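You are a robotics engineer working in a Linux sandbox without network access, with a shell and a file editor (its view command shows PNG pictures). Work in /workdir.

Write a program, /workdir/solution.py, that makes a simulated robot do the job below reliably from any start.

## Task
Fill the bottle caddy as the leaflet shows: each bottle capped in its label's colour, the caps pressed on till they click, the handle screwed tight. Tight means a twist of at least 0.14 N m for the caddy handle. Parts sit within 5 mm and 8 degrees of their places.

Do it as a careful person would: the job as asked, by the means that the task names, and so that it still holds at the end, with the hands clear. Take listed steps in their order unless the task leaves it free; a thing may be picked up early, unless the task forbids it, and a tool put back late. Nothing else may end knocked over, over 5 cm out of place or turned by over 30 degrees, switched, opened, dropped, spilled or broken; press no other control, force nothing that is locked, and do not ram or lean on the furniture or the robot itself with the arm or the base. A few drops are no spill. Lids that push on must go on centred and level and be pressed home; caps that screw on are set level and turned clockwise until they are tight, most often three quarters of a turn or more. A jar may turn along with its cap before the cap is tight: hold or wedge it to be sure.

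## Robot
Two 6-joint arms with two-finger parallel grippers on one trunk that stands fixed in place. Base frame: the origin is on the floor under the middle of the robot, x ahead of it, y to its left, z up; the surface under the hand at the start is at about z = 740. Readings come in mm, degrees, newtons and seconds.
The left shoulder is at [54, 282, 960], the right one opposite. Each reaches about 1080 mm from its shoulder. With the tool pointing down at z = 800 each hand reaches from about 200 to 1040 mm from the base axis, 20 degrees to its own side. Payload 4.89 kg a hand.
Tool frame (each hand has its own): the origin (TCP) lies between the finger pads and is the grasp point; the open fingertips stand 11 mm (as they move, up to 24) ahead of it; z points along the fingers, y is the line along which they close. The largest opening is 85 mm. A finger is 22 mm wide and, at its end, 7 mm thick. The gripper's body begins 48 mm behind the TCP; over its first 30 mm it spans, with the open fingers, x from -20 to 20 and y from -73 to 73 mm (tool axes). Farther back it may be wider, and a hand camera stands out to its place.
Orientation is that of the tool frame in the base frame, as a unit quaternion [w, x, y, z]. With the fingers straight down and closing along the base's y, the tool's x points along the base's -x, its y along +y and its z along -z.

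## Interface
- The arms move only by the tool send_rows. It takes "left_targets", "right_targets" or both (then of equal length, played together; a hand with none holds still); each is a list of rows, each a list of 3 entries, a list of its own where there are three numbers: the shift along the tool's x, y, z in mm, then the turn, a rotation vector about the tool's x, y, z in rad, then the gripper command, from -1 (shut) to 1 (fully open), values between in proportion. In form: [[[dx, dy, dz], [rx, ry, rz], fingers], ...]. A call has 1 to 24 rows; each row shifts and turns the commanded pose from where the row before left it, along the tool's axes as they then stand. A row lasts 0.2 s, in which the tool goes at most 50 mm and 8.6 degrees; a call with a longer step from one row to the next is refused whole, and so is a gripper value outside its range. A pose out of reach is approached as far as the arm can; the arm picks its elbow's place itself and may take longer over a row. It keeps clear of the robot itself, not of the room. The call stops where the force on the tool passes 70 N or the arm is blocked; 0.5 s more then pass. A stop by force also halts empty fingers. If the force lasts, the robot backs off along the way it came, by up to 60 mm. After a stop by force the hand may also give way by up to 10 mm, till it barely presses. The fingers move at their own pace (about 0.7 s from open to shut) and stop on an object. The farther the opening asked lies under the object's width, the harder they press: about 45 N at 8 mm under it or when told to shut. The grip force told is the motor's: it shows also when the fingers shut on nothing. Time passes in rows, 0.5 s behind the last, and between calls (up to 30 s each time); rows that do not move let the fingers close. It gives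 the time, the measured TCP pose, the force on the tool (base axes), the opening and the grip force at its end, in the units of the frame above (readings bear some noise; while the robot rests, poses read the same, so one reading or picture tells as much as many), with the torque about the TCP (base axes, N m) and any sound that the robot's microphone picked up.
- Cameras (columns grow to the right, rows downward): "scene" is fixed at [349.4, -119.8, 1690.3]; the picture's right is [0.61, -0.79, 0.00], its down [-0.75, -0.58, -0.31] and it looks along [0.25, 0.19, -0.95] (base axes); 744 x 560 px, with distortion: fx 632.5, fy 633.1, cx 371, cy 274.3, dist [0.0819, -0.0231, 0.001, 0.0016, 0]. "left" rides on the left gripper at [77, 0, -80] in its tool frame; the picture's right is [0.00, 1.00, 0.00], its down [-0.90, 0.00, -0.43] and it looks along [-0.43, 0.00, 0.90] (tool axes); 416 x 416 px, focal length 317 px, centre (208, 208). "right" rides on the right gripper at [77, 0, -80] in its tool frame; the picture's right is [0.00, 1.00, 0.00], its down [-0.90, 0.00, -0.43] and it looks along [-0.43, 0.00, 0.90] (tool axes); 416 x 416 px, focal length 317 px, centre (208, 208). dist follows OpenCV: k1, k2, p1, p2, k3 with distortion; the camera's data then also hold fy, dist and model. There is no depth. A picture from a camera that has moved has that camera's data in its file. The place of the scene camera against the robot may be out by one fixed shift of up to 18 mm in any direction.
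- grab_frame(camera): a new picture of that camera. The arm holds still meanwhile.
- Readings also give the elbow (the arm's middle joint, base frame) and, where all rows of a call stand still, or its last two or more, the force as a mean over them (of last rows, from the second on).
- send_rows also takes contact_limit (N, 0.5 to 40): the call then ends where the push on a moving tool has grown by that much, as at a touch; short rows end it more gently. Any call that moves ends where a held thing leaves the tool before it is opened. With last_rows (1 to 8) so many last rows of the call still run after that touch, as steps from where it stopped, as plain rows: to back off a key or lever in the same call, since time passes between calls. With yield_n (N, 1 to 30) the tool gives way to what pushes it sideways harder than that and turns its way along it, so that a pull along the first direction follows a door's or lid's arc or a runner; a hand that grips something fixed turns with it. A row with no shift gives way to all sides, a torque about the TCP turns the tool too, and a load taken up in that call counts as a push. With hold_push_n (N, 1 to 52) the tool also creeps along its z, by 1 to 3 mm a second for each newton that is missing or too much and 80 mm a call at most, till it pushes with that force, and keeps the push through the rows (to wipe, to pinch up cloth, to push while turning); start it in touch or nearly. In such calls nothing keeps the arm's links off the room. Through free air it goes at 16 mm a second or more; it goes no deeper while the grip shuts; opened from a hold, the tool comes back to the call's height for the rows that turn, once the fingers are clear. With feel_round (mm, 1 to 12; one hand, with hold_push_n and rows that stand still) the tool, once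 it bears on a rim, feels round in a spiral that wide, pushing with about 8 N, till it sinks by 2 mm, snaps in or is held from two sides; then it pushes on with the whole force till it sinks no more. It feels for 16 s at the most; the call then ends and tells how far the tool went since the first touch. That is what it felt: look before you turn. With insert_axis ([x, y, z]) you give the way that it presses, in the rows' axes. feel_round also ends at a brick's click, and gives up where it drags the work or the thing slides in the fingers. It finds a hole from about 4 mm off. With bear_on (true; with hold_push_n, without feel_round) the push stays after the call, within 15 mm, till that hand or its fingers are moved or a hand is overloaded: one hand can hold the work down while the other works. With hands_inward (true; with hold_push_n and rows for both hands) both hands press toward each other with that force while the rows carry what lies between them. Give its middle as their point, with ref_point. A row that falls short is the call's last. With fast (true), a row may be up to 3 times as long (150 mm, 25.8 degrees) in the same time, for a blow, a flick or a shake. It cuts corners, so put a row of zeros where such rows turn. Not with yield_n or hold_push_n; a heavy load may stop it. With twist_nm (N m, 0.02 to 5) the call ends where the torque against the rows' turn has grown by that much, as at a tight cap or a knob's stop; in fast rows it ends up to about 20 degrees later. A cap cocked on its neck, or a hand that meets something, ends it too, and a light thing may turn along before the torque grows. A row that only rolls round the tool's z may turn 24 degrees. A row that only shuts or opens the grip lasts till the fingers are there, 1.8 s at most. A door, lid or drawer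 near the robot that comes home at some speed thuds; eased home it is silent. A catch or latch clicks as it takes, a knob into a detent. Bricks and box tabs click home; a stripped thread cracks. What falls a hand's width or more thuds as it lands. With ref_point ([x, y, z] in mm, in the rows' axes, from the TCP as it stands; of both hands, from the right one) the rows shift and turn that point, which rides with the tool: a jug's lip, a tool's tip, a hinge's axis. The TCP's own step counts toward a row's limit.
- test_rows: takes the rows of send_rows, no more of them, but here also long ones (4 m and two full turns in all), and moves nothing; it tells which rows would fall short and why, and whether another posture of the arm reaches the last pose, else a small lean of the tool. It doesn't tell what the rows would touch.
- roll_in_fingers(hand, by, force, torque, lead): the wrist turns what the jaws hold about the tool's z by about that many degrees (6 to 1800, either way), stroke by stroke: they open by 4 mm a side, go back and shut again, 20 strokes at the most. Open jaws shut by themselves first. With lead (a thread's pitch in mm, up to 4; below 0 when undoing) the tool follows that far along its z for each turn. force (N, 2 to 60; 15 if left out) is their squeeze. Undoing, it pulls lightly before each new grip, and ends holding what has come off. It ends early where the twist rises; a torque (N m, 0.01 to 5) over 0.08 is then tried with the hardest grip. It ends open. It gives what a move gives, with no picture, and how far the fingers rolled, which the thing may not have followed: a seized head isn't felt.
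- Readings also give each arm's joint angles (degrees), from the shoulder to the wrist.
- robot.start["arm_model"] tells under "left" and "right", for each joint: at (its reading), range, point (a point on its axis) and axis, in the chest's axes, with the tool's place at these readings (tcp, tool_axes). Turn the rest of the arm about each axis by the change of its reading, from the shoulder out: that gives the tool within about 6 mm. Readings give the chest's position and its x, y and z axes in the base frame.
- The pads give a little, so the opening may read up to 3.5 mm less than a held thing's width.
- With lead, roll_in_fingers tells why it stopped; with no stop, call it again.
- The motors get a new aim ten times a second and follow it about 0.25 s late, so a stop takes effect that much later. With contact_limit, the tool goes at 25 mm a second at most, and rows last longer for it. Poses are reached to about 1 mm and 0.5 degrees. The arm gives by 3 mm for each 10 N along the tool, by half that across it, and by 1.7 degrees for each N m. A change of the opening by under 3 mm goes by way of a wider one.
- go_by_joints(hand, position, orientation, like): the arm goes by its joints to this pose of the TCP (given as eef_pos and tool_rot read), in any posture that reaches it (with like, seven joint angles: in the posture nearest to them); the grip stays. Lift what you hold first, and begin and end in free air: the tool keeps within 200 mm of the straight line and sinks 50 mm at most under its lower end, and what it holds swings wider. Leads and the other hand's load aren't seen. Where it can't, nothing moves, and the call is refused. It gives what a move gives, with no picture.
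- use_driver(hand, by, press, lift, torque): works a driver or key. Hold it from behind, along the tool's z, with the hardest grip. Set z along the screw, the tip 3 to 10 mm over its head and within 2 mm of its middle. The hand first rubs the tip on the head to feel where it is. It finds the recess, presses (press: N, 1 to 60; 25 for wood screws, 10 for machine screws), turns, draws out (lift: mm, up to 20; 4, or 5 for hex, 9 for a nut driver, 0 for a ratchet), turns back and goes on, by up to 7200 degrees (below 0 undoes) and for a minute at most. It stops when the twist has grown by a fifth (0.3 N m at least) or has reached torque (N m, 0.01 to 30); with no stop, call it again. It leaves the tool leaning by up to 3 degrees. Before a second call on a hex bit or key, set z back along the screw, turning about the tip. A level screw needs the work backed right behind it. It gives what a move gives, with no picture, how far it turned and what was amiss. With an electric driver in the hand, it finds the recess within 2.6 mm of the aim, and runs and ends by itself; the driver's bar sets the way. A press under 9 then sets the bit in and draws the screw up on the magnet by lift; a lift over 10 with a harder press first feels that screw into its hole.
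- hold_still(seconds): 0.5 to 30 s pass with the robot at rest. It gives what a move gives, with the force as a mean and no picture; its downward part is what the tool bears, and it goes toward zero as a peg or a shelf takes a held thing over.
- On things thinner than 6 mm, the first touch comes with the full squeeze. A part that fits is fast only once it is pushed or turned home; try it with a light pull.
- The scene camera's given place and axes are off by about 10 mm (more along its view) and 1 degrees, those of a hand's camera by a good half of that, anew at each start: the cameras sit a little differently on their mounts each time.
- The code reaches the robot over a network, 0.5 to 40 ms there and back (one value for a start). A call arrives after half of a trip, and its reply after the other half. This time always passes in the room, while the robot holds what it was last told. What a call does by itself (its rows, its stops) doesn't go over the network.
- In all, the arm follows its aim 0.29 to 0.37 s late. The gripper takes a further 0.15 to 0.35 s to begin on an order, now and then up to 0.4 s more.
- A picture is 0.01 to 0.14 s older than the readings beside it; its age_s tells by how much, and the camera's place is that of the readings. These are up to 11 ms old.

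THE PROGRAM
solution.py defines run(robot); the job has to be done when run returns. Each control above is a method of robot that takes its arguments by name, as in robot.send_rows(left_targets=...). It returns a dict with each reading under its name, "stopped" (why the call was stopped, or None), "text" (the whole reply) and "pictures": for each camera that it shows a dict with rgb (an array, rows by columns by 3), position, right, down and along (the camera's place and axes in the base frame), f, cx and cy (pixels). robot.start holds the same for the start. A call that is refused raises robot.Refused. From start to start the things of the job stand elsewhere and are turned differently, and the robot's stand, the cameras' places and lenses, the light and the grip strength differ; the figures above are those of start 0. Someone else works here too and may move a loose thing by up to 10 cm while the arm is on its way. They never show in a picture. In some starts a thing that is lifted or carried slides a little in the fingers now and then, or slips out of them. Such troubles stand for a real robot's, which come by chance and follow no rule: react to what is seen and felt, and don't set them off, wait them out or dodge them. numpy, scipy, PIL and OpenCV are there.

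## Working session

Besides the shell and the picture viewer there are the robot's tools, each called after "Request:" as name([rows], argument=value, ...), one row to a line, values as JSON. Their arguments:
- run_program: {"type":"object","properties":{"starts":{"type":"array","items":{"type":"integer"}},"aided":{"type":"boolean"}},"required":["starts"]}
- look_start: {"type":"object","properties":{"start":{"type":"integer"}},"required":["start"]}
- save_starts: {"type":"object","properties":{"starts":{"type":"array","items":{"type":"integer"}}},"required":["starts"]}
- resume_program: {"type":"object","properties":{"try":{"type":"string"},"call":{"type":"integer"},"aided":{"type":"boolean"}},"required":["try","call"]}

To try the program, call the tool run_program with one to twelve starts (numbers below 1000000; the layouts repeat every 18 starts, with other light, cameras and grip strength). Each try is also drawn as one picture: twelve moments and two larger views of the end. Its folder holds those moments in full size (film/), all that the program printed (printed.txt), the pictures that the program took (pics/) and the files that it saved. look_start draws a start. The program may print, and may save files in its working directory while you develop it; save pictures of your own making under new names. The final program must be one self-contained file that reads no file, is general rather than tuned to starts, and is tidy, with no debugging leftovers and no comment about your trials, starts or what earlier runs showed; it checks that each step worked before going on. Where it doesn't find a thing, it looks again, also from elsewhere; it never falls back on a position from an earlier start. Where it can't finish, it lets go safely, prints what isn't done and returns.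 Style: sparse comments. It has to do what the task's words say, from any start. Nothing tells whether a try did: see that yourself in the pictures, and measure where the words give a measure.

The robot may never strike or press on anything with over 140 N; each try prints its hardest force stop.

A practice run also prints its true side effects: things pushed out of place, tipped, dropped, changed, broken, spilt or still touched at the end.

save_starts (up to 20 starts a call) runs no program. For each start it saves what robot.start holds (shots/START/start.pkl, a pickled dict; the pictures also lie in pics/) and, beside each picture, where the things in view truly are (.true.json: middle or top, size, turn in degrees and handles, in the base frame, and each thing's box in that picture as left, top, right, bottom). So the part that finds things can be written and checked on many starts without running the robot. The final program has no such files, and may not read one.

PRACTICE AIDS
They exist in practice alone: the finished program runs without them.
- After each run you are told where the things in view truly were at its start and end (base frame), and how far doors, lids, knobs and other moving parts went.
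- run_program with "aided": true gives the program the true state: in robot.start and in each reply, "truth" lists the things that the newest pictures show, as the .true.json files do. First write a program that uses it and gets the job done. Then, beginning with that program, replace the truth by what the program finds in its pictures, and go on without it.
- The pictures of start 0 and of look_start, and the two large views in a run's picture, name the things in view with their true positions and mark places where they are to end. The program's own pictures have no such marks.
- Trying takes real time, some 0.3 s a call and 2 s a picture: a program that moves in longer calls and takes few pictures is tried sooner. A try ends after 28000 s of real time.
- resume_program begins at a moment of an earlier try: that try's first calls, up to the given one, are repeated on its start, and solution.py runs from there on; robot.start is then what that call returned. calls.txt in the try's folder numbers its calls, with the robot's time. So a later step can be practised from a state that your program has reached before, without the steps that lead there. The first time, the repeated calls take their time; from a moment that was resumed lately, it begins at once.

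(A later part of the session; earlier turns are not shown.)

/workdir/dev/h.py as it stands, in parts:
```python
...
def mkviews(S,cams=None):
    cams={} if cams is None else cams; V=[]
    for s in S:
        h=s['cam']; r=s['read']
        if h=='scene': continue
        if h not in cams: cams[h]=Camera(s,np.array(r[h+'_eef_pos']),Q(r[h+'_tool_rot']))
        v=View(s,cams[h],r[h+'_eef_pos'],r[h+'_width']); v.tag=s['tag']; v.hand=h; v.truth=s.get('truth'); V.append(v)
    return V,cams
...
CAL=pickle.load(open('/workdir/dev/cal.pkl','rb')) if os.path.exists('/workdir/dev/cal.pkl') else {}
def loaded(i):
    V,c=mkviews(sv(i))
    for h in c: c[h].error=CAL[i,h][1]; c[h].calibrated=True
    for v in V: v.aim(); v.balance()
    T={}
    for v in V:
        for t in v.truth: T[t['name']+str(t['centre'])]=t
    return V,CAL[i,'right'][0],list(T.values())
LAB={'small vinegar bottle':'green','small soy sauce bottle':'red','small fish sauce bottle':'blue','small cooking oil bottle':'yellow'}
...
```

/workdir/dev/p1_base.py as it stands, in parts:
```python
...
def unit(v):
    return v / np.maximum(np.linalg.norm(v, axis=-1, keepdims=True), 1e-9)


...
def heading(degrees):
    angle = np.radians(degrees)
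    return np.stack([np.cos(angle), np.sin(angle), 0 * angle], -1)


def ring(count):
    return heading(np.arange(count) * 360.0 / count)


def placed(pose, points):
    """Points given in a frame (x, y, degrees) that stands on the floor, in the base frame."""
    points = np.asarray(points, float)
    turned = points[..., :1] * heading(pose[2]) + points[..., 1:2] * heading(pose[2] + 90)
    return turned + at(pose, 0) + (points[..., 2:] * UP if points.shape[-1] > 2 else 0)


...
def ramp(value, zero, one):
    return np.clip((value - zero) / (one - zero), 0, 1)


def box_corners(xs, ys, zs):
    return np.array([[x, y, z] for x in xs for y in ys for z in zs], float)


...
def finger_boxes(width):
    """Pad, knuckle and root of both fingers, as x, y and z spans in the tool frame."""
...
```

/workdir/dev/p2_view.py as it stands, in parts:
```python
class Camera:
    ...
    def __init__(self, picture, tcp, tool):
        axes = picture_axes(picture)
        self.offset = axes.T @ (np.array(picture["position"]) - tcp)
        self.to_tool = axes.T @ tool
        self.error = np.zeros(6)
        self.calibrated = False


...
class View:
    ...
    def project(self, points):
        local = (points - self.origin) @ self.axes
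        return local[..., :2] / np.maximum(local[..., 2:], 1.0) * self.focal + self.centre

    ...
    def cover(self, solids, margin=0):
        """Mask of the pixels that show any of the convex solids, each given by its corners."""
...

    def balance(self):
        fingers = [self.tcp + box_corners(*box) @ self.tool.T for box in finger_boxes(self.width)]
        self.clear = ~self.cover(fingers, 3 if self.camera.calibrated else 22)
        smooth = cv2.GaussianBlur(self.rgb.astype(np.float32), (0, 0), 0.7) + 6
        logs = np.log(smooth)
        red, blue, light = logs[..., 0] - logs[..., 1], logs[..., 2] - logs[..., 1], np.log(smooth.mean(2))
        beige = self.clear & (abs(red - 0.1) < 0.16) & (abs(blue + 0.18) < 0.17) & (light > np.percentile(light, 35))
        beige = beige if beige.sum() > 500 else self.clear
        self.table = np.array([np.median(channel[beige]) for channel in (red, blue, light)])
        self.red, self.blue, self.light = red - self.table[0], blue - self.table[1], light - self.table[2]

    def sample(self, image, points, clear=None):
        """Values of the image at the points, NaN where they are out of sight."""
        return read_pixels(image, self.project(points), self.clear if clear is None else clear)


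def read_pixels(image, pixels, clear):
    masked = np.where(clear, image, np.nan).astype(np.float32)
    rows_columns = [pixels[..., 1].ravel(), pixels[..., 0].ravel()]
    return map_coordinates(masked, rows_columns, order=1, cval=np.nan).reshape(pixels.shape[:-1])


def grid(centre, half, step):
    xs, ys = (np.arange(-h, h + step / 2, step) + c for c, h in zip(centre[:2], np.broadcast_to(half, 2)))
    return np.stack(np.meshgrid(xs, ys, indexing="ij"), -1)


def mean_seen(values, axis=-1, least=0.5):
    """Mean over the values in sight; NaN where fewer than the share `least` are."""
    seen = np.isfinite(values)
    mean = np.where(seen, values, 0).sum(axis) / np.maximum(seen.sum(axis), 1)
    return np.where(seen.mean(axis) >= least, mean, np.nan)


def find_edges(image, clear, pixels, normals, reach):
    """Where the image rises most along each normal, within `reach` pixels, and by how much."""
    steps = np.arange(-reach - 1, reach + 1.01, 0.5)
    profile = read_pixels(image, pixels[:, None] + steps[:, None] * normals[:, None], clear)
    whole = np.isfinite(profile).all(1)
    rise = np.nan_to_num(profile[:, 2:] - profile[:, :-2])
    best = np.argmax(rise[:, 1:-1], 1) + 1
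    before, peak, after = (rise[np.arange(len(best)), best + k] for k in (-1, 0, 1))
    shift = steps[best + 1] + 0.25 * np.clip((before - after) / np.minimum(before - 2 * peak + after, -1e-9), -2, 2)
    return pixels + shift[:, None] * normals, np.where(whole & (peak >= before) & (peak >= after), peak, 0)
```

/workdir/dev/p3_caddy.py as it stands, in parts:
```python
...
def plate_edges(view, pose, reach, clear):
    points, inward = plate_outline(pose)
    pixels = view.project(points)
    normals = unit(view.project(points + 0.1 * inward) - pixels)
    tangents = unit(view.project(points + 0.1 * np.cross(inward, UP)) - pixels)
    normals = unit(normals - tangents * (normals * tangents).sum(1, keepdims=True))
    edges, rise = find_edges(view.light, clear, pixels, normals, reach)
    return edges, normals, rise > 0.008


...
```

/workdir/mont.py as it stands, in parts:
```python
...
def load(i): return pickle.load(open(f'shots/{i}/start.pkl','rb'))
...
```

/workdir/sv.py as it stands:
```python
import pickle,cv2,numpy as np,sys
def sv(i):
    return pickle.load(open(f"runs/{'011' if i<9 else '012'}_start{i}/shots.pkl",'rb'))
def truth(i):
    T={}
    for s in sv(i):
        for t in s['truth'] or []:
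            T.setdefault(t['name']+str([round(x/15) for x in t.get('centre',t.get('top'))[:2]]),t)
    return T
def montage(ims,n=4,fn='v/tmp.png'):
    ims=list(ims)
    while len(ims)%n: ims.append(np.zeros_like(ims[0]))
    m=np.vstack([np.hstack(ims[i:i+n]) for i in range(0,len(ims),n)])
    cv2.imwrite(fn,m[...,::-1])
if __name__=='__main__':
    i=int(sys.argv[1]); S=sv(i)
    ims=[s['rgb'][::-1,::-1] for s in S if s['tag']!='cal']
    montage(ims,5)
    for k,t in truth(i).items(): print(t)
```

View /workdir/v/a.png

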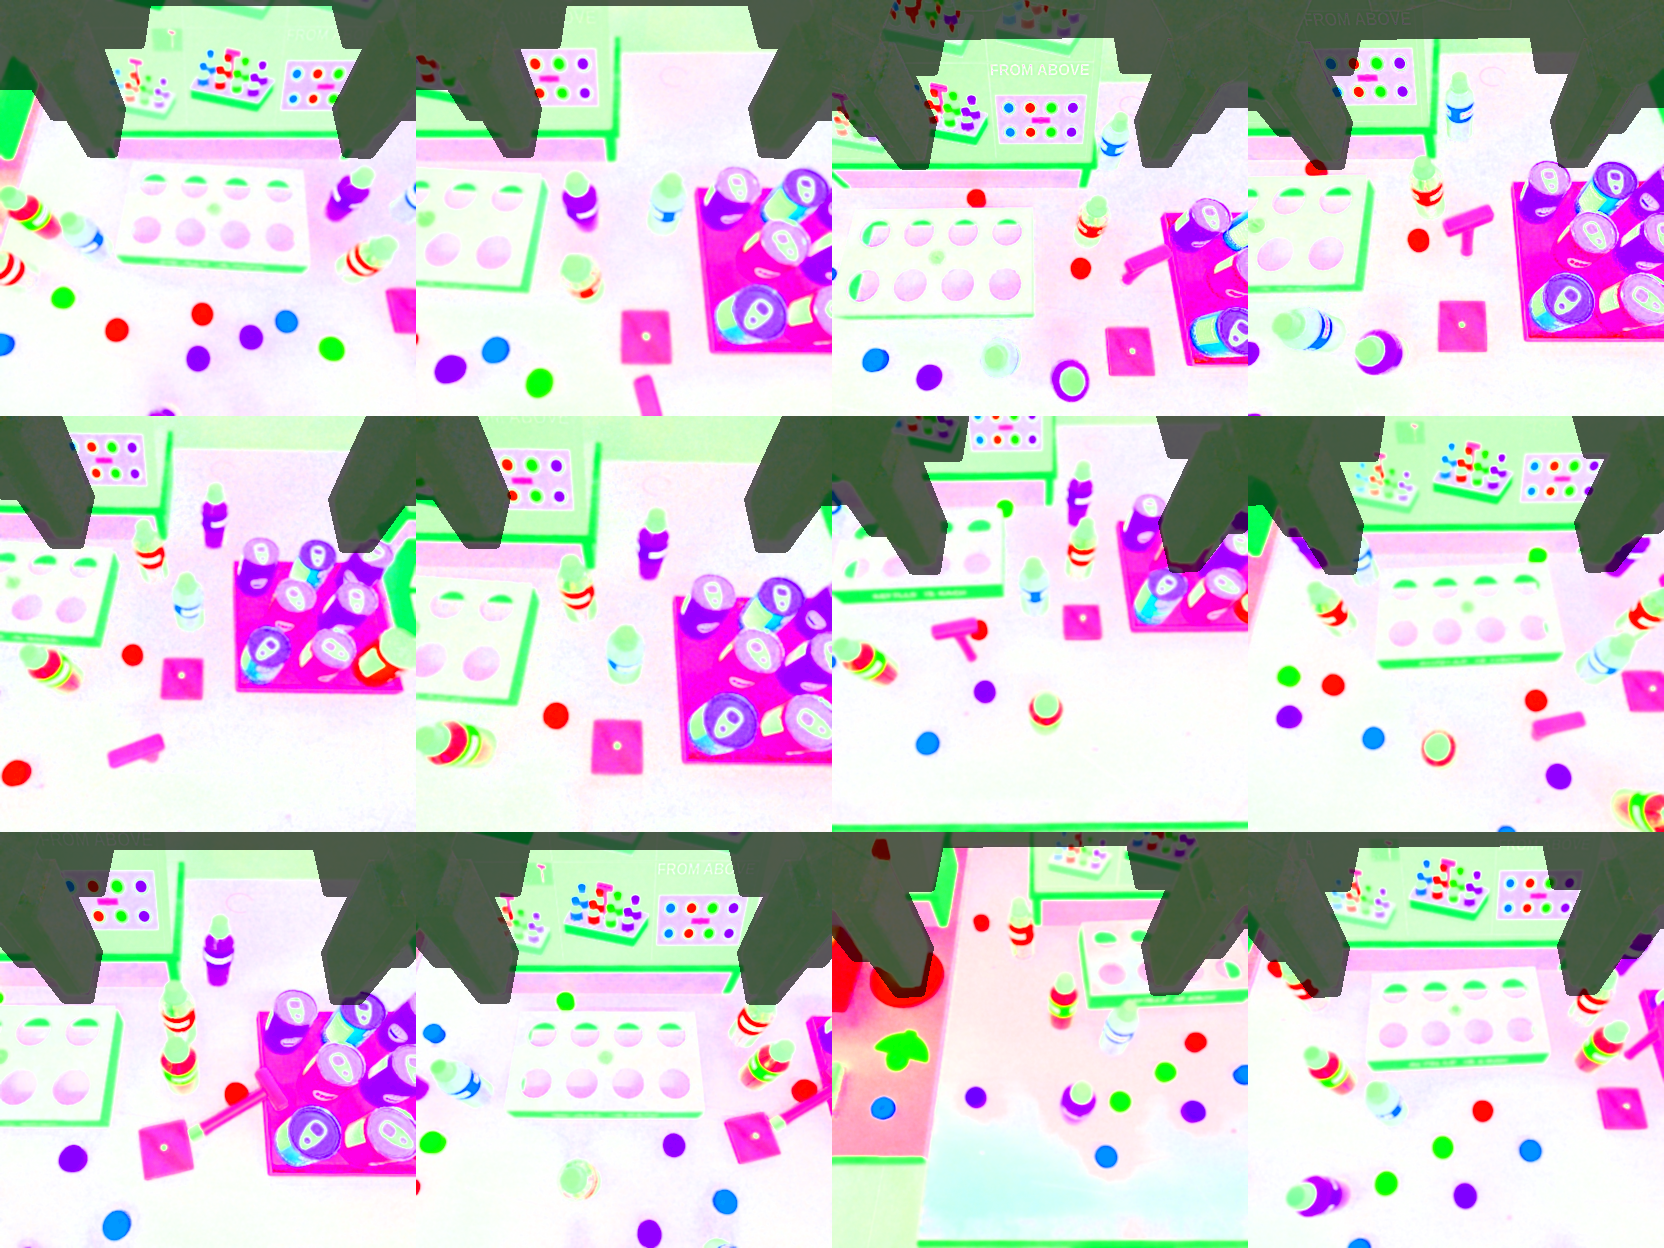

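```bash
cd /workdir; python - <<'E'
s=open('dev/p2_view.py').read()
s=s.replace("        self.calibrated = False\n","        self.tint = None\n")
a=s.index('    def balance'); b=s.index('    def sample')
s=s[:a]+'''    def balance(self):
        camera = self.camera
        fingers = [self.tcp + box_corners(*box) @ self.tool.T for box in finger_boxes(self.width)]
        self.clear = ~self.cover(fingers, 22 if camera.tint is None else 3)
        self.smooth = cv2.GaussianBlur(self.rgb.astype(np.float32), (0, 0), 0.7) + 6
        chroma = np.log(self.smooth[..., [0, 2]] / self.smooth[..., 1:2])
        light = np.log(self.smooth.mean(2))
        beige = (abs(chroma - (0.1, -0.18)) < 0.17).all(2) & (light > np.percentile(light, 35))
        beige &= self.clear & (self.rgb[..., 0] < 250)
        beige = beige if beige.sum() > 500 else self.clear
        self.tint = np.median(chroma[beige], 0)
        self.light = light - np.median(light[beige])
        self.shades = shades(chroma - (self.tint if camera.tint is None else camera.tint), self.light, self.rgb)

'''+s[b:]
s=s.replace('''def read_pixels''','''def shades(chroma, light, rgb):
    """How well each pixel matches each kind of surface, from 0 to 1."""
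    hue = np.degrees(np.arctan2(chroma[..., 1], chroma[..., 0]))
    strength = np.linalg.norm(chroma, axis=-1)

    def like(centre, spread, weakest, strongest=9.0):
        off = abs((hue - centre + 180) % 360 - 180)
        return (ramp(off, spread + 10, spread) * ramp(strength, 0.6 * weakest, weakest)
                * ramp(strength, 1.3 * strongest, strongest))

    glare = 0.08 * ramp(rgb[..., 0].astype(float), 240, 253)
    return {"green": like(-153, 18, 0.35), "red": like(3, 8, 0.45), "blue": like(112, 16, 0.42),
            "yellow": like(-86, 10, 0.42), "wood": like(-52, 12, 0.22, 0.55), "sky": like(138, 12, 0.28),
            "grey": like(118, 28, 0.085, 0.24) * ramp(light, -0.85, -0.6),
            "table": ramp(strength - glare, 0.11, 0.07) * ramp(light, -1.2, -0.9)}


def read_pixels''')
open('dev/p2_view.py','w').write(s)
s=open('dev/h.py').read()
s=s.replace("c[h].calibrated=True","c[h].tint=np.median([v.tint for v in V if v.hand==h][1:6],0)")
open('dev/h.py','w').write(s)
E
cat > dev/p4_things.py <<'E'


def round_solid(*levels):
    return np.vstack([radius * ring(40) + z * UP for radius, z in levels])


def bar_solid():
    corners = np.vstack([4.5 * np.array([y, z]) + 4 * ring(16)[:, :2] for y in (-1, 1) for z in (-1, 1)])
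    return np.vstack([np.insert(corners * size, 0, x, 1) for size, reach in ((1, BAR_HALF - 2), (0.75, BAR_HALF))
                      for x in (-reach, reach)]) + (HANDLE_HEIGHT - BAR_RADIUS) * UP


# Convex pieces of each kind of thing from its foot up, with the shade they show ("paint": the thing's colour).
PIECES = {
    "bottle": [(round_solid((BOTTLE_RADIUS, 0), (BOTTLE_RADIUS, 49)), None),
               (round_solid((BOTTLE_RADIUS, 49), (BOTTLE_RADIUS, 80)), "paint"),
               (round_solid((BOTTLE_RADIUS - 1, 80), (BOTTLE_RADIUS - 1, 85), (NECK_RADIUS, 101)), None),
               (round_solid((13.5, 103), (13.5, 106)), "grey"),
               (round_solid((NECK_RADIUS, 106), (NECK_RADIUS, BOTTLE_HEIGHT)), "grey")],
    "cap": [(round_solid((CAP_RADIUS, 0), (CAP_RADIUS, CAP_HEIGHT)), "paint")],
    "handle": [(round_solid((8.75, 0), (8.75, 16)), "grey"),
               (round_solid((SHAFT_RADIUS, 16), (SHAFT_RADIUS, HANDLE_HEIGHT - 2 * BAR_RADIUS)), "wood"),
               (bar_solid(), "wood")],
}


@dataclass(eq=False)
class Thing:
    """A bottle, a cap or the handle. Its z axis runs from foot to top; the handle's bar lies along x."""
    kind: str
    colour: str
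    foot: np.ndarray
    axes: np.ndarray = field(default_factory=lambda: np.eye(3))

    def __str__(self):
        return f"{self.colour} {self.kind}".strip()

    @property
    def upright(self):
        return self.axes[2, 2] > 0.97

    def point(self, height):
        return self.foot + height * self.axes[:, 2]

    def solids(self):
        return [self.foot + corners @ self.axes.T for corners, _ in PIECES[self.kind]]

    def pieces(self):
        names = [self.colour if shade == "paint" else shade for _, shade in PIECES[self.kind]]
        return list(zip(self.solids(), names))

    def moved(self, shift, turn=(0, 0, 0), about=0.0):
        """A copy, shifted and turned (rotation vector, degrees) about the point at height `about` on its axis."""
        axes = Rotation.from_rotvec(np.radians(turn)).as_matrix() @ self.axes
        return Thing(self.kind, self.colour, self.point(about) + shift - about * axes[:, 2], axes)


def silhouette(view, corners):
    """Evenly spaced places on a convex solid's outline, as weights of its corners, and the inward normals."""
    pixels = view.project(corners)
    first = cv2.convexHull(pixels.astype(np.float32), returnPoints=False)[:, 0]
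    second = np.roll(first, -1)
    sides = pixels[second] - pixels[first]
    lengths = np.linalg.norm(sides, axis=1)
    marks = np.linspace(0, lengths.sum(), int(np.clip(lengths.sum() / 2.5, 12, 120)), endpoint=False)
    side = np.searchsorted(np.cumsum(lengths), marks, "right")
    share = (marks - np.cumsum(lengths)[side] + lengths[side]) / lengths[side]
    weights = np.zeros((len(marks), len(corners)))
    weights[np.arange(len(marks)), first[side]] = 1 - share
    weights[np.arange(len(marks)), second[side]] = share
    normals = unit(sides[side] @ [[0, 1], [-1, 0]])
    return weights, normals * np.sign(((pixels.mean(0) - weights @ pixels) * normals).sum())


def trace(view, pieces, reach, clear):
    """For each piece, where its outline is seen in the picture."""
    found = []
    for index, (corners, shade) in enumerate(pieces):
        if shade is None:
            continue
        hiding = [solid for k, (solid, other) in enumerate(pieces) if k > index or (k < index and other == shade)]
        weights, normals = silhouette(view, corners)
        pixels = weights @ view.project(corners)
        open_ = np.isfinite(read_pixels(view.light, pixels - normals, clear & ~view.cover(hiding)))
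        weights, normals, pixels = weights[open_], normals[open_], pixels[open_]
        steps = np.arange(-reach - 3, reach + 3.01, 0.5)
        line = pixels[:, None] + steps[:, None] * normals[:, None]
        match = read_pixels(view.shades[shade], line, clear)
        colour = np.stack([read_pixels(view.smooth[..., k], line, clear) for k in range(3)], -1)
        gate = np.nan_to_num(match[:, 10:] - match[:, :-10])
        change = np.nan_to_num(np.linalg.norm(colour[:, 6:-4] - colour[:, 4:-6], axis=-1))
        strength = change * ramp(gate, 0.1, 0.5)
        offset, peak = summit(strength, steps[5:-5])
        found.append((index, weights, normals, pixels + offset[:, None] * normals, peak > 1.0))
    return found


def fit_outline(views, build, spread, reaches, masks=None):
    """Fits the pieces that `build` makes of a state to the pictures. Gives the state and the share that fits."""
    spread = np.asarray(spread, float)
    state = np.zeros(len(spread))
    masks = masks or [view.clear for view in views]

    def misses(state, traced):
        pieces = build(state)
        result = [((weights @ view.project(pieces[index][0]) - edges) * normals).sum(1)[seen]
                  for view, found in zip(views, traced) for index, weights, normals, edges, seen in found]
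        return np.concatenate(result + [state / spread])

    for reach in reaches:
        traced = [trace(view, build(state), reach, mask) for view, mask in zip(views, masks)]
        state = least_squares(misses, state, args=(traced,), loss="cauchy", f_scale=max(reach / 4, 0.5)).x
    expected = sum(len(seen) for found in traced for *_, seen in found)
    return state, (abs(misses(state, traced)[:-len(state)]) < 1.2).sum() / max(expected, 20)


def refine(views, thing, masks=None, reaches=(5, 3, 2)):
    """The thing, slid and turned on its level to fit the pictures, and the share of its outline that fits."""
    free = thing.kind == "handle" and not thing.upright

    def shifted(state):
        if free:
            return thing.moved(state[:3], state[3:], HANDLE_HEIGHT / 2)
        return thing.moved(at(state, 0), state[2] * UP, 0 if thing.upright else BOTTLE_HEIGHT / 2)

    spread = (8, 8, 4, 8, 8, 8) if free else (8, 8, 1e-3 if thing.upright and thing.kind != "handle" else 10)
    state, share = fit_outline(views, lambda state: shifted(state).pieces(), spread, reaches, masks)
    return shifted(state), share


def votes(views, shade, points, masks=None, least=1):
    """Mean match of the points with a shade over the views that see them."""
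    masks = masks or [None] * len(views)
    values = np.stack([view.sample(view.shades[shade], points, mask) for view, mask in zip(views, masks)], -1)
    return np.nan_to_num(mean_seen(values, least=(min(least, len(views)) - 0.5) / len(views)))


def peaks(score, places, least, apart):
    score, places = np.nan_to_num(score).ravel().copy(), places.reshape(score.size, -1)
    while score.size and score.max() > least:
        index = score.argmax()
        yield index
        score[np.linalg.norm(places[:, :2] - places[index, :2], axis=1) < apart] = 0


def smoothed(plan, size):
    return cv2.blur(np.nan_to_num(plan).astype(np.float32), (size, size))


def label_votes(views, feet):
    """How much of each colour is seen where the label of a bottle on each foot would face the cameras."""
    result = {colour: [] for colour in COLOURS}
    for view in views:
        way = view.origin - feet - 65 * UP
        sideways = np.where(np.linalg.norm(way[:, :2], axis=1) > 0.15 * way[:, 2], 1, np.nan)
        facing = np.degrees(np.arctan2(way[:, 1], way[:, 0]))[:, None] + [-45, 0, 45]
        points = np.concatenate([feet[:, None] + BOTTLE_RADIUS * heading(facing) + z * UP for z in (55, 65, 75)], 1)
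        for colour in COLOURS:
            result[colour].append(mean_seen(view.sample(view.shades[colour], points)) * sideways)
    return np.stack([np.nan_to_num(mean_seen(np.array(result[colour]), 0, 1e-3)) for colour in COLOURS], -1)


def find_bottles(views, cells, level=TABLE):
    necks = smoothed(votes(views, "grey", at(cells, level + BOTTLE_HEIGHT), least=2), 4)
    feet = at(cells[necks > 0.4], level)
    if not len(feet):
        return []
    labels = label_votes(views, feet)
    found = []
    for index in peaks(necks[necks > 0.4] * labels.max(1), feet, 0.15, 25):
        found.append(refine(views, Thing("bottle", COLOURS[labels[index].argmax()], feet[index])))
    return found


def find_caps(views, cells, masks, level=TABLE):
    found = []
    for colour in COLOURS:
        plan = votes(views, colour, at(cells, level + CAP_HEIGHT), masks)
        for index in peaks(1.5 * smoothed(plan, 6) - smoothed(plan, 16), cells, 0.6, 22):
            found.append(refine(views, Thing("cap", colour, at(cells.reshape(-1, 2)[index], level)), masks))
    return found
E
python - <<'E'
s=open('/workdir/dev/p2_view.py').read()
a=s.index('def find_edges')
s=s[:a]+'''def summit(profiles, steps):
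    """Place and height of each profile's maximum; the height is 0 where that lies at an end."""
    best = np.clip(profiles.argmax(1), 1, len(steps) - 2)
    before, peak, after = (profiles[np.arange(len(best)), best + k] for k in (-1, 0, 1))
    place = steps[best] + 0.25 * np.clip((before - after) / np.minimum(before - 2 * peak + after, -1e-9), -2, 2)
    return place, np.where((peak >= before) & (peak >= after), peak, 0)
'''
open('/workdir/dev/p2_view.py','w').write(s)
s=open('/workdir/dev/p3_caddy.py').read()
s=s.replace('''    edges, rise = find_edges(view.light, clear, pixels, normals, reach)
    return edges, normals, rise > 0.008
''','''    steps = np.arange(-reach - 1, reach + 1.01, 0.5)
    light = read_pixels(view.light, pixels[:, None] + steps[:, None] * normals[:, None], clear)
    offset, rise = summit(np.nan_to_num(light[:, 2:] - light[:, :-2]), steps[1:-1])
    return pixels + offset[:, None] * normals, normals, (rise > 0.008) & np.isfinite(light).all(1)
''')
open('/workdir/dev/p3_caddy.py','w').write(s)
E
cat > dev/t7.py <<'E'
from h import *
import time
for i in map(int,sys.argv[1:]):
    V,cad,T=loaded(i)
    cells=grid(cad-[60,0,0],(380,500),3)
    t0=time.time(); B=find_bottles(V,cells); t1=time.time()
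    good=[b for b,q in B if q>.4]
    masks=[v.clear&~v.cover([s for b in good for s in b.solids()]+[placed(cad,box_corners((-76,76),(-134,134),(740,795)))],2) for v in V]
    C=find_caps(V,cells,masks); t2=time.time()
    print(i,round(t1-t0,1),round(t2-t1,1))
    for L,kind in((B,'b'),(C,'c')):
        o=[]
        for b,q in L:
            tt=[t for t in T if (t['name']=='bottle cap' if kind=='c' else LAB.get(t['name'])==b.colour)]
            d=min((b.foot[:2]-t['centre'][:2] for t in tt),key=np.linalg.norm)
            o.append(f"{b.colour[0]}{q:.2f}"+(f"({d[0]:.1f},{d[1]:.1f})" if np.linalg.norm(d)<10 else f"[{b.foot[0]-cad[0]:.0f},{b.foot[1]-cad[1]:.0f}]"))
        print('  ',kind,' '.join(o))
E
(python dev/t7.py 0 1 2 3 4 5 6 7 8 > /tmp/a.txt & python dev/t7.py 9 10 11 12 13 14 15 16 17 > /tmp/b.txt; wait; cat /tmp/a.txt /tmp/b.txt)
```

```text
0 17.8 18.8
   b y0.57(-0.3,1.3) y0.64(0.4,-0.2) r0.09[-39,383] b0.50(-1.0,-0.1) r0.59(-1.4,-0.1) r0.12[-62,380] r0.50(-0.4,0.6) b0.50(-0.7,0.4) g0.39(-1.1,0.4) g0.26(-1.2,2.0) r0.17[201,477]
   c g0.98(-0.9,0.3) g0.98(-0.4,-0.5) g0.60[-246,409] r0.98(0.4,-0.2) r0.95(-0.9,-0.3) r0.23[11,460] r0.18[-16,462] r0.17[40,423] r0.25[-36,454] r0.15[-3,373] r0.11[-48,407] r0.17[-49,433] r0.21[17,377] r0.15[-29,380] r0.21[274,503] r0.19[40,406] r0.12[1,403] r0.23[30,388] r0.06[-14,407] b0.94(-0.2,0.4) b0.99(-0.4,-0.0) b0.19[-150,370] b0.18[-140,421] b0.41[-167,407] b0.19[-135,391] b0.22[-147,381] y0.89[-199,21] y0.84(-0.4,-0.6) y0.22[-45,-507] y0.20[25,-379]
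1 16.9 19.6
   b r0.57(0.4,-0.2) y0.62(-0.3,0.2) y0.60(0.3,0.4) g0.38(-0.5,1.0) r0.57(-1.0,-0.5) b0.55(-0.0,0.4) b0.44(-0.2,-0.1) g0.33(-1.0,1.3) y0.09[127,142] r0.06[117,69]
   c g0.98(0.0,-0.3) g0.95(-1.0,0.5) g0.61[-213,427] r0.92(0.2,-0.1) r0.98(-0.7,-0.0) r0.24[45,476] r0.18[69,454] r0.15[27,391] r0.14[-19,431] r0.17[3,476] r0.21[-12,460] r0.18[72,419] r0.23[49,394] r0.11[-1,402] r0.27[60,402] r0.25[36,479] r0.14[-15,416] r0.08[39,420] r0.08[13,425] r0.10[14,452] b0.89(-0.4,0.1) b0.27[-120,395] b0.19[-108,440] b0.24[-103,409] b0.24[-137,423] b0.72(0.6,1.1) b0.09[-123,422] y0.79(0.0,0.3) y0.91[136,156] y0.23[58,-368] y0.22[73,-360] y0.91[136,156]
2 18.5 18.4
   b y0.61(0.0,0.6) y0.72(0.4,-0.4) r0.61(-0.2,0.0) g0.41(0.9,-0.6) r0.08[11,399] r0.09[-19,399] g0.44(0.2,0.1) r0.60(0.1,-0.1) b0.55(-0.5,-0.5) b0.47(0.1,0.2) r0.06[112,-45]
   c g0.98(0.5,0.3) g0.96(-0.4,-0.1) g0.61[-229,423] g0.23[-106,-374] r0.77(-0.5,0.4) r0.95(0.2,-0.5) r0.19[25,473] r0.16[48,457] r0.25[54,442] r0.22[4,475] r0.14[24,387] r0.15[0,387] r0.17[54,411] r0.22[-19,468] r0.14[-30,453] r0.14[-36,426] r0.24[44,397] r0.09[-19,397] r0.10[22,416] r0.06[-1,419] b0.98(0.3,-0.2) b0.97(-0.0,0.3) b0.27[-135,382] b0.20[-123,433] b0.43[-151,421] b0.25[-120,405] b0.12[-132,414] y0.84[-150,2] y0.77(-0.3,-0.2) y0.22[45,-369] y0.24[-19,-494] y0.15[50,-391]
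3 16.2 18.8
   b r0.44(-0.5,-0.2) g0.47(0.3,1.7) b0.57(-0.6,0.5) r0.51(0.7,0.7) y0.48(0.4,0.6) r0.10[-32,399] y0.54(-0.1,0.4) g0.42(-0.5,-0.7) b0.46(0.2,-0.7)
   c g0.97(0.4,0.3) g0.90(-0.5,-0.6) g0.60[-236,435] g0.36[-112,-366] r0.92(-0.5,-0.5) r0.91(0.0,-0.7) r0.19[25,475] r0.20[46,448] r0.14[-2,392] r0.19[46,421] r0.09[-40,418] r0.20[-41,456] r0.20[21,395] r0.14[-25,475] r0.13[-20,398] r0.28[8,481] r0.19[36,405] r0.10[11,423] r0.08[-6,426] r0.12[-9,464] b0.89(0.1,-0.7) b0.98(0.8,0.5) b0.23[-143,390] b0.20[-132,438] b0.36[-160,426] b0.18[-127,412] b0.08[-142,419] y0.75(-0.0,0.4) y0.71[-196,21] y0.17[36,-357] y0.15[-32,-485]
4 15.4 19.5
   b y0.67(-0.8,-0.1) r0.52(-1.1,0.0) r0.10[-7,416] y0.63(-0.1,0.6) r0.58(-1.0,0.2) b0.47(-0.5,0.2) b0.51(0.2,-0.1) g0.34(-0.5,0.8) y0.15[101,-294]
   c g0.95(-0.4,0.8) g0.98(0.1,0.3) g0.62[-253,444] r0.95(-0.5,0.5) r0.88(0.7,0.1) r0.25[34,444] r0.15[-0,407] r0.20[-54,475] r0.23[-24,411] r0.19[-54,440] r0.17[28,432] r0.19[-41,420] r0.23[5,494] r0.21[15,413] r0.18[-138,-496] r0.12[-18,440] r0.29[-42,489] r0.10[7,450] r0.25[-11,498] b0.95(-0.5,0.1) b0.95(-0.9,0.3) b0.31[-156,412] b0.16[-146,455] b0.40[-173,438] b0.19[-143,426] y0.70(-0.5,-0.3) y0.82[-259,-11] y0.12[-48,-452] y0.14[-50,-474] y0.15[10,-504] y0.17[23,-343]
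5 14.3 19.1
   b y0.61(0.1,0.0) b0.57(-0.1,-0.0) y0.60(-0.5,-0.2) r0.57(-0.7,0.2) r0.51(-0.2,0.8) r0.13[-47,409] g0.39(-0.1,0.5) b0.48(-0.2,0.3) g0.43(-0.5,1.1)
   c g0.94(0.0,1.0) g0.96(0.6,0.7) g0.58[-221,427] g0.16[-106,-361] r0.96(-0.0,0.9) r0.89(0.1,-0.0) r0.26[42,474] r0.17[63,445] r0.10[-27,423] r0.14[18,390] r0.23[-6,475] r0.22[314,504] r0.16[-24,452] r0.20[63,419] r0.16[39,393] r0.16[-4,398] r0.25[53,403] r0.27[26,479] r0.19[-20,462] r0.08[24,420] r0.06[29,420] b0.96(0.4,0.8) b0.83(-0.1,0.1) b0.25[-131,393] b0.19[-118,440] b0.20[-111,409] b0.37[-143,424] b0.03[-134,408] y0.75[-219,-119] y0.75(0.0,0.5) y0.19[54,-361] y0.16[-21,-490]
6 16.6 16.0
   b y0.79(-0.8,-0.1) g0.56(-0.5,0.7) r0.10[-8,394] r0.52(-0.3,0.4) r0.61(-0.7,0.4) y0.59(-2.3,-0.2) b0.51(-0.8,0.3) b0.49(-0.1,0.4) g0.38(-1.8,0.7) y0.17[105,-285]
   c g0.92(-0.3,0.1) g0.95(-0.2,0.2) g0.70[-257,418] r0.89(-0.3,0.4) r0.97(-0.3,0.2) r0.16[2,467] r0.22[-27,470] r0.20[31,427] r0.30[-50,460] r0.16[-13,381] r0.24[-59,448] r0.17[27,412] r0.12[-62,425] r0.17[-31,384] r0.13[-56,406] r0.13[-13,412] r0.07[8,420] r0.12[169,508] b0.92(0.0,0.1) b0.94(0.0,-0.5) b0.24[-162,385] b0.18[-150,428] b0.37[-177,412] b0.17[-147,400] y0.75(-0.1,0.3) y0.87[-107,222] y0.12[4,-368]
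7 16.3 18.3
   b y0.70(-0.3,-0.3) y0.66(-0.0,0.0) r0.57(-1.0,-0.2) r0.59(-0.9,-0.0) b0.59(-0.5,0.5) r0.12[-33,409] b0.53(0.2,-0.2) g0.48(0.0,-0.3) y0.05[110,16]
   c g0.97(-0.5,0.3) g0.98(-0.2,0.2) g0.68[-224,438] g0.23[-98,-355] r0.99(-0.6,0.3) r0.96(-0.8,-0.3) r0.21[62,448] r0.17[59,428] r0.20[-25,465] r0.16[8,403] r0.22[36,403] r0.11[-31,444] r0.12[-14,414] r0.28[34,487] r0.24[-12,483] r0.22[47,411] r0.16[54,470] r0.08[21,432] b0.96(-0.1,0.0) b0.95(-0.2,-0.4) b0.36[-127,406] b0.22[-118,447] b0.33[-145,432] b0.22[-113,421] b0.15[-127,428] y0.81[-178,201] y0.77(-1.0,-0.1) y0.18[47,-349] y0.24[-26,-475] y0.15[-4,-503]
8 14.5 20.1
   b y0.63(-0.6,0.3) r0.10[43,411] b0.59(-0.8,-0.8) r0.10[5,406] g0.41(-1.5,0.3) y0.64(-0.4,-0.1) b0.51(-0.2,0.4) g0.35(-1.1,-0.1) r0.48(-0.1,-0.4)
   c g0.94(0.0,-0.3) g0.95(-0.3,-0.3) g0.63[-191,438] g0.14[-81,-348] r0.93(-0.5,0.7) r0.93(-0.1,0.5) r0.15[2,445] r0.20[85,474] r0.15[8,467] r0.19[95,435] r0.15[47,402] r0.18[27,408] r0.17[7,427] r0.24[69,404] r0.20[88,419] r0.17[21,483] r0.11[35,436] r0.06[46,479] r0.27[67,488] r0.08[61,432] b0.96(-0.5,-0.1) b0.93(-0.6,-0.7) b0.26[-97,399] b0.21[-86,449] b0.43[-112,436] b0.29[-82,419] b0.10[-96,426] y0.85[-92,216] y0.80(0.1,0.0) y0.24[8,-478] y0.20[78,-349] y0.12[14,-485]
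9 15.6 18.8
   b y0.61(-0.5,-0.9) y0.61(-0.4,-0.9) r0.56(-0.6,-0.0) r0.52(-1.7,-0.1) r0.05[-29,372] y0.11[159,254] g0.46(-0.9,-0.1) b0.49(-0.9,0.1) g0.40(-0.8,-0.7)
   c g0.98(0.1,-0.6) g0.96(-0.2,-0.4) g0.50[-235,395] r0.96(0.0,-0.2) r0.17[238,500] r0.56(-2.3,-0.3) r0.18[44,427] r0.14[-4,448] r0.16[29,442] r0.10[-37,390] r0.21[-33,429] r0.18[53,403] r0.12[-15,364] r0.22[49,387] r0.12[7,358] r0.17[27,362] r0.16[8,519] r0.10[-3,429] r0.06[15,386] r0.05[-4,395] b0.99(-1.3,-1.0) b0.94(-0.9,-0.5) b0.32[-138,362] b0.26[-126,406] b0.42[-156,393] b0.20[-125,378] b0.10[-137,386] y0.74(-0.3,0.4) y0.86[-84,174] y0.22[35,-399] y0.17[50,-422]
10 18.0 17.4
   b y0.61(0.2,0.6) r0.50(0.0,0.4) y0.54(-0.4,0.5) r0.10[-45,393] r0.52(-0.8,0.4) g0.45(-0.9,-0.0) b0.56(-0.6,-0.3) b0.45(0.0,-0.5) g0.33(-0.4,-0.2) y0.10[114,-293]
   c g0.95(0.0,-0.5) g0.93(0.3,0.1) g0.57[-240,434] r0.92(-0.6,-0.6) r0.90(0.0,0.1) r0.20[45,452] r0.23[44,424] r0.19[24,481] r0.13[-43,449] r0.07[-43,423] r0.19[5,399] r0.22[-35,473] r0.23[25,402] r0.13[-18,402] r0.12[8,428] r0.22[-9,486] r0.06[-5,432] b0.94(-0.6,-0.0) b0.94(0.1,-0.3) b0.24[-145,394] b0.19[-132,442] b0.40[-161,432] b0.15[-124,415] b0.11[-143,423] y0.76(-0.0,0.2) y0.83(-0.3,-0.1) y0.17[32,-354] y0.20[-33,-479]
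11 18.3 18.6
   b y0.62(-1.2,0.8) r0.07[-46,396] r0.11[-8,400] y0.63(-0.5,0.7) r0.49(-0.4,-0.3) r0.45(0.0,0.5) g0.46(-1.1,0.7) b0.45(-0.1,-0.0) g0.35(-0.9,0.3) g0.06[94,176]
   c g0.86(-0.2,-0.1) g0.62[-255,425] g0.90(0.3,-0.2) r0.88(0.0,0.2) r0.93(-0.4,0.0) r0.17[5,474] r0.19[-20,478] r0.20[31,426] r0.15[27,452] r0.18[-15,388] r0.13[-58,424] r0.17[-57,454] r0.19[-44,471] r0.13[-42,400] r0.22[5,391] r0.22[22,404] r0.09[-11,419] r0.04[-26,460] b0.91(-0.7,-0.1) b0.99(-0.6,-0.2) b0.31[-159,394] b0.18[-149,436] b0.40[-176,423] b0.16[-143,410] y0.86(0.2,0.4) y0.76(-0.4,0.5) y0.16[17,-363] y0.10[-51,-472] y0.29[-54,-491]
12 23.5 15.8
   b y0.74(-0.3,-0.0) y0.64(-0.2,0.1) r0.57(0.2,0.3) r0.10[15,407] b0.57(-1.1,0.5) g0.49(0.6,-0.6) r0.53(-0.3,-0.6) r0.08[-21,404] g0.37(0.4,-0.1) b0.41(-0.1,0.2) r0.08[-37,387] y0.16[112,-273] g0.07[116,-29]
   c g0.95(-0.6,-0.7) g0.69[-226,434] g0.93(-0.1,0.4) g0.28[-101,-362] r0.96(-0.4,-0.4) r0.97(-0.1,-0.4) r0.22[60,450] r0.21[60,433] r0.18[34,482] r0.16[12,397] r0.17[-25,466] r0.19[-17,478] r0.10[-32,428] r0.13[-8,403] r0.17[35,401] r0.21[51,413] r0.21[3,485] r0.10[18,427] b0.98(0.1,-0.2) b0.98(0.1,-0.1) b0.25[-130,397] b0.20[-117,443] b0.40[-147,432] b0.23[-118,414] y0.73[-240,-12] y0.87(-0.6,0.0) y0.24[48,-358]
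13 19.6 18.0
   b y0.55(-0.7,1.1) y0.52(-0.6,0.3) g0.41(0.6,1.3) r0.48(-0.1,0.6) r0.53(0.0,0.2) r0.11[-50,400] b0.48(-0.5,0.6) g0.36(0.1,0.2) b0.48(-0.3,0.6) b0.09[106,-116] y0.11[79,-261] y0.07[100,262]
   c g0.88(0.4,0.3) g0.98(0.3,0.9) g0.59[-228,425] r0.96(0.2,0.9) r0.86(0.5,0.6) r0.15[55,451] r0.20[30,474] r0.19[58,426] r0.21[6,478] r0.17[18,388] r0.23[-16,470] r0.15[-3,391] r0.10[-35,424] r0.18[-32,447] r0.22[49,403] r0.22[39,394] r0.12[-23,404] r0.10[20,418] b0.94(0.2,-0.0) b0.90(-0.4,0.7) b0.39[-132,394] b0.17[-123,437] b0.25[-118,407] b0.31[-150,421] b0.09[-136,419] y0.69(-0.4,1.1) y0.86[-152,257] y0.18[43,-362] y0.12[-31,-485]
14 15.7 18.0
   b y0.68(-1.1,-0.3) y0.59(-0.9,0.4) r0.09[-1,405] r0.54(-1.6,-0.1) r0.60(-0.4,-0.1) b0.59(-0.1,-0.4) b0.62(-0.5,-0.3) g0.38(-1.0,1.3) y0.07[53,-222] g0.38(0.1,-0.5)
   c g0.99(-0.7,0.1) g0.97(0.1,0.0) g0.68[-245,431] r0.98(-0.3,-0.2) r0.94(-0.1,-0.0) r0.20[41,440] r0.21[25,473] r0.13[-52,455] r0.18[-47,426] r0.17[-3,395] r0.19[39,422] r0.21[-34,476] r0.13[-37,407] r0.18[16,398] r0.26[-1,483] r0.05[-6,426] r0.22[-14,483] r0.07[6,425] b0.97(-0.4,0.2) b0.94(-0.8,0.4) b0.33[-149,400] b0.19[-140,442] b0.22[-136,413] b0.40[-166,429] y0.90(-0.3,-0.2) y0.91[-124,267] y0.17[24,-359] y0.24[-38,-505] y0.19[-46,-484]
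15 16.9 19.5
   b r0.08[-51,401] g0.42(0.9,-1.6) y0.32(2.5,-3.2) g0.43(-0.5,0.6) b0.56(-0.1,-0.1) y0.60(0.3,0.4) r0.44(-0.2,0.1) r0.43(-0.8,-0.3) b0.49(-0.3,0.3) r0.06[242,498]
   c g0.97(-0.2,0.8) g0.95(-0.3,0.2) g0.73[-261,432] r0.98(-0.3,0.2) r0.93(-0.3,-0.7) r0.24[21,460] r0.14[25,443] r0.16[-60,422] r0.15[-30,397] r0.24[-62,465] r0.12[-46,405] r0.15[-7,397] r0.17[4,478] r0.18[21,422] r0.22[-49,479] r0.18[8,404] r0.26[-22,486] r0.11[-23,428] r0.15[-67,450] r0.05[-5,427] b0.93(-0.5,0.4) b0.96(0.1,0.2) b0.27[-166,399] b0.21[-155,443] b0.37[-182,426] b0.20[-149,416] b0.10[-162,410] y0.87(-0.6,0.6) y0.92[36,211] y0.17[11,-360] y0.14[-57,-475] y0.21[-47,-502] y0.09[-240,-218]
16 21.6 19.7
   b y0.58(-0.7,0.3) y0.63(-0.9,0.4) r0.54(-0.5,-0.2) r0.11[14,406] r0.08[-22,402] b0.53(0.1,0.5) r0.59(-0.6,0.9) g0.35(-0.4,0.5) g0.41(-0.9,0.5) b0.51(0.0,0.7) b0.06[119,67] y0.09[-55,284] y0.11[145,-271]
   c g0.93(-0.1,0.2) g0.96(-0.0,0.9) g0.54[-226,433] g0.16[-114,-353] r0.66(-0.9,-0.0) r0.99(-0.8,0.1) r0.19[60,445] r0.19[41,477] r0.11[-33,431] r0.16[-30,457] r0.13[58,426] r0.13[11,398] r0.20[48,410] r0.11[-11,405] r0.20[-22,474] r0.21[33,400] r0.30[26,485] r0.08[25,428] r0.06[2,465] r0.06[2,429] b0.96(-1.1,0.8) b0.92(0.1,0.1) b0.23[-131,395] b0.19[-121,444] b0.20[-116,416] b0.40[-148,431] b0.10[-130,422] y0.77(0.0,0.6) y0.82[-115,-96] y0.20[47,-352] y0.19[-18,-481]
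17 18.1 14.9
   b y0.61(-0.1,0.6) y0.57(-0.1,0.7) r0.58(-0.3,0.5) r0.21[239,495] b0.48(-0.3,-0.2) r0.51(-0.7,0.4) b0.53(-0.5,0.7) g0.33(0.2,0.7) g0.33(-0.4,0.7) b0.06[132,-143]
   c g0.94(0.1,0.5) g0.66[-213,433] g0.93(0.0,0.8) g0.22[-98,-356] r0.87(-0.0,1.0) r0.93(0.6,0.2) r0.20[73,443] r0.25[70,421] r0.26[46,481] r0.19[45,396] r0.15[-16,457] r0.13[14,398] r0.19[-17,424] r0.23[-3,477] r0.23[58,405] r0.10[78,462] r0.15[-4,409] r0.22[14,484] r0.09[25,426] r0.09[2,460] b0.99(0.5,0.5) b0.94(-0.7,0.3) b0.23[-122,399] b0.49[-134,429] b0.19[-107,443] b0.18[-102,416] y0.73(-0.3,1.2) y0.84[34,200] y0.19[54,-355] y0.15[-20,-486]
```

```bash
cd /workdir; cat >> dev/h.py <<'E'
def old(r,ks=None):
    S=[s for s in pickle.load(open(f'/workdir/runs/{r}_start0/shots.pkl','rb'))]
    S=[S[k] for k in ks] if ks else S
    V0,c=mkviews(sv(0))
    for h in c: c[h].error=CAL[0,h][1]; c[h].tint=np.median([v.tint for v in V0 if v.hand==h][1:6],0)
    return mkviews(S,c)[0]
def overlay(v,pieces,centre,half=70,k=4,reach=2,clear=None):
    im=cv2.resize(v.rgb,None,fx=k,fy=k,interpolation=cv2.INTER_CUBIC)
    im=np.clip(im*(190/np.percentile(v.rgb,80)),0,255).astype(np.uint8)
    P=lambda p:tuple(np.round(((p+.5)*k-.5)*16).astype(int))
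    for index,w,n,e,seen in trace(v,pieces,reach,v.clear if clear is None else clear):
        for p,q,s in zip(w@v.project(pieces[index][0]),e,seen):
            cv2.circle(im,P(p),14,(0,255,255) if s else (255,0,255),-1,cv2.LINE_AA,4)
            if s: cv2.line(im,P(p),P(q),(255,0,0),1,cv2.LINE_AA,4)
    c=(v.project(centre)*k).astype(int); im=cv2.copyMakeBorder(im,*[half*k*2]*4,cv2.BORDER_CONSTANT)
    c=np.clip(c,-half*k,(416+half)*k)+half*k*2
    return np.ascontiguousarray(im[c[1]-half*k:c[1]+half*k,c[0]-half*k:c[0]+half*k][::-1,::-1])
E
cat > dev/t8.py <<'E'
from h import *
V=old('006'); ims=[]
for k in(0,4,8,12,16,20,3,7,11,15,19,23):
    v=V[k]
    if v.tag=='after': col=COLOURS[(k//4)%4]; b=Thing('bottle',col,at(v.tcp,748))
    else: b=Thing('bottle',COLOURS[(k//4)%4],at(v.tcp,740))
    b2,q=refine([v],b,reaches=(8,5,3,2)); print(k,(b2.foot-b.foot)[:2],round(q,2))
    ims.append(overlay(v,b2.pieces(),b2.point(85),60,4))
montage(ims,4,'/workdir/v/a.png')
E
python dev/t8.py
```

```text
0 [-0.08  0.5 ] 0.44
4 [ 0.12 -0.53] 0.53
8 [ 0.56 -2.  ] 0.52
12 [0.57 0.06] 0.62
16 [-0.97  2.06] 0.39
20 [0.95 1.72] 0.47
3 [-2.24 -1.22] 0.51
7 [ 0.   -1.11] 0.5
11 [-2.45 -1.4 ] 0.45
15 [1.37 1.71] 0.1
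19 [-0.9   3.22] 0.44
23 [-0.99  2.23] 0.5
```

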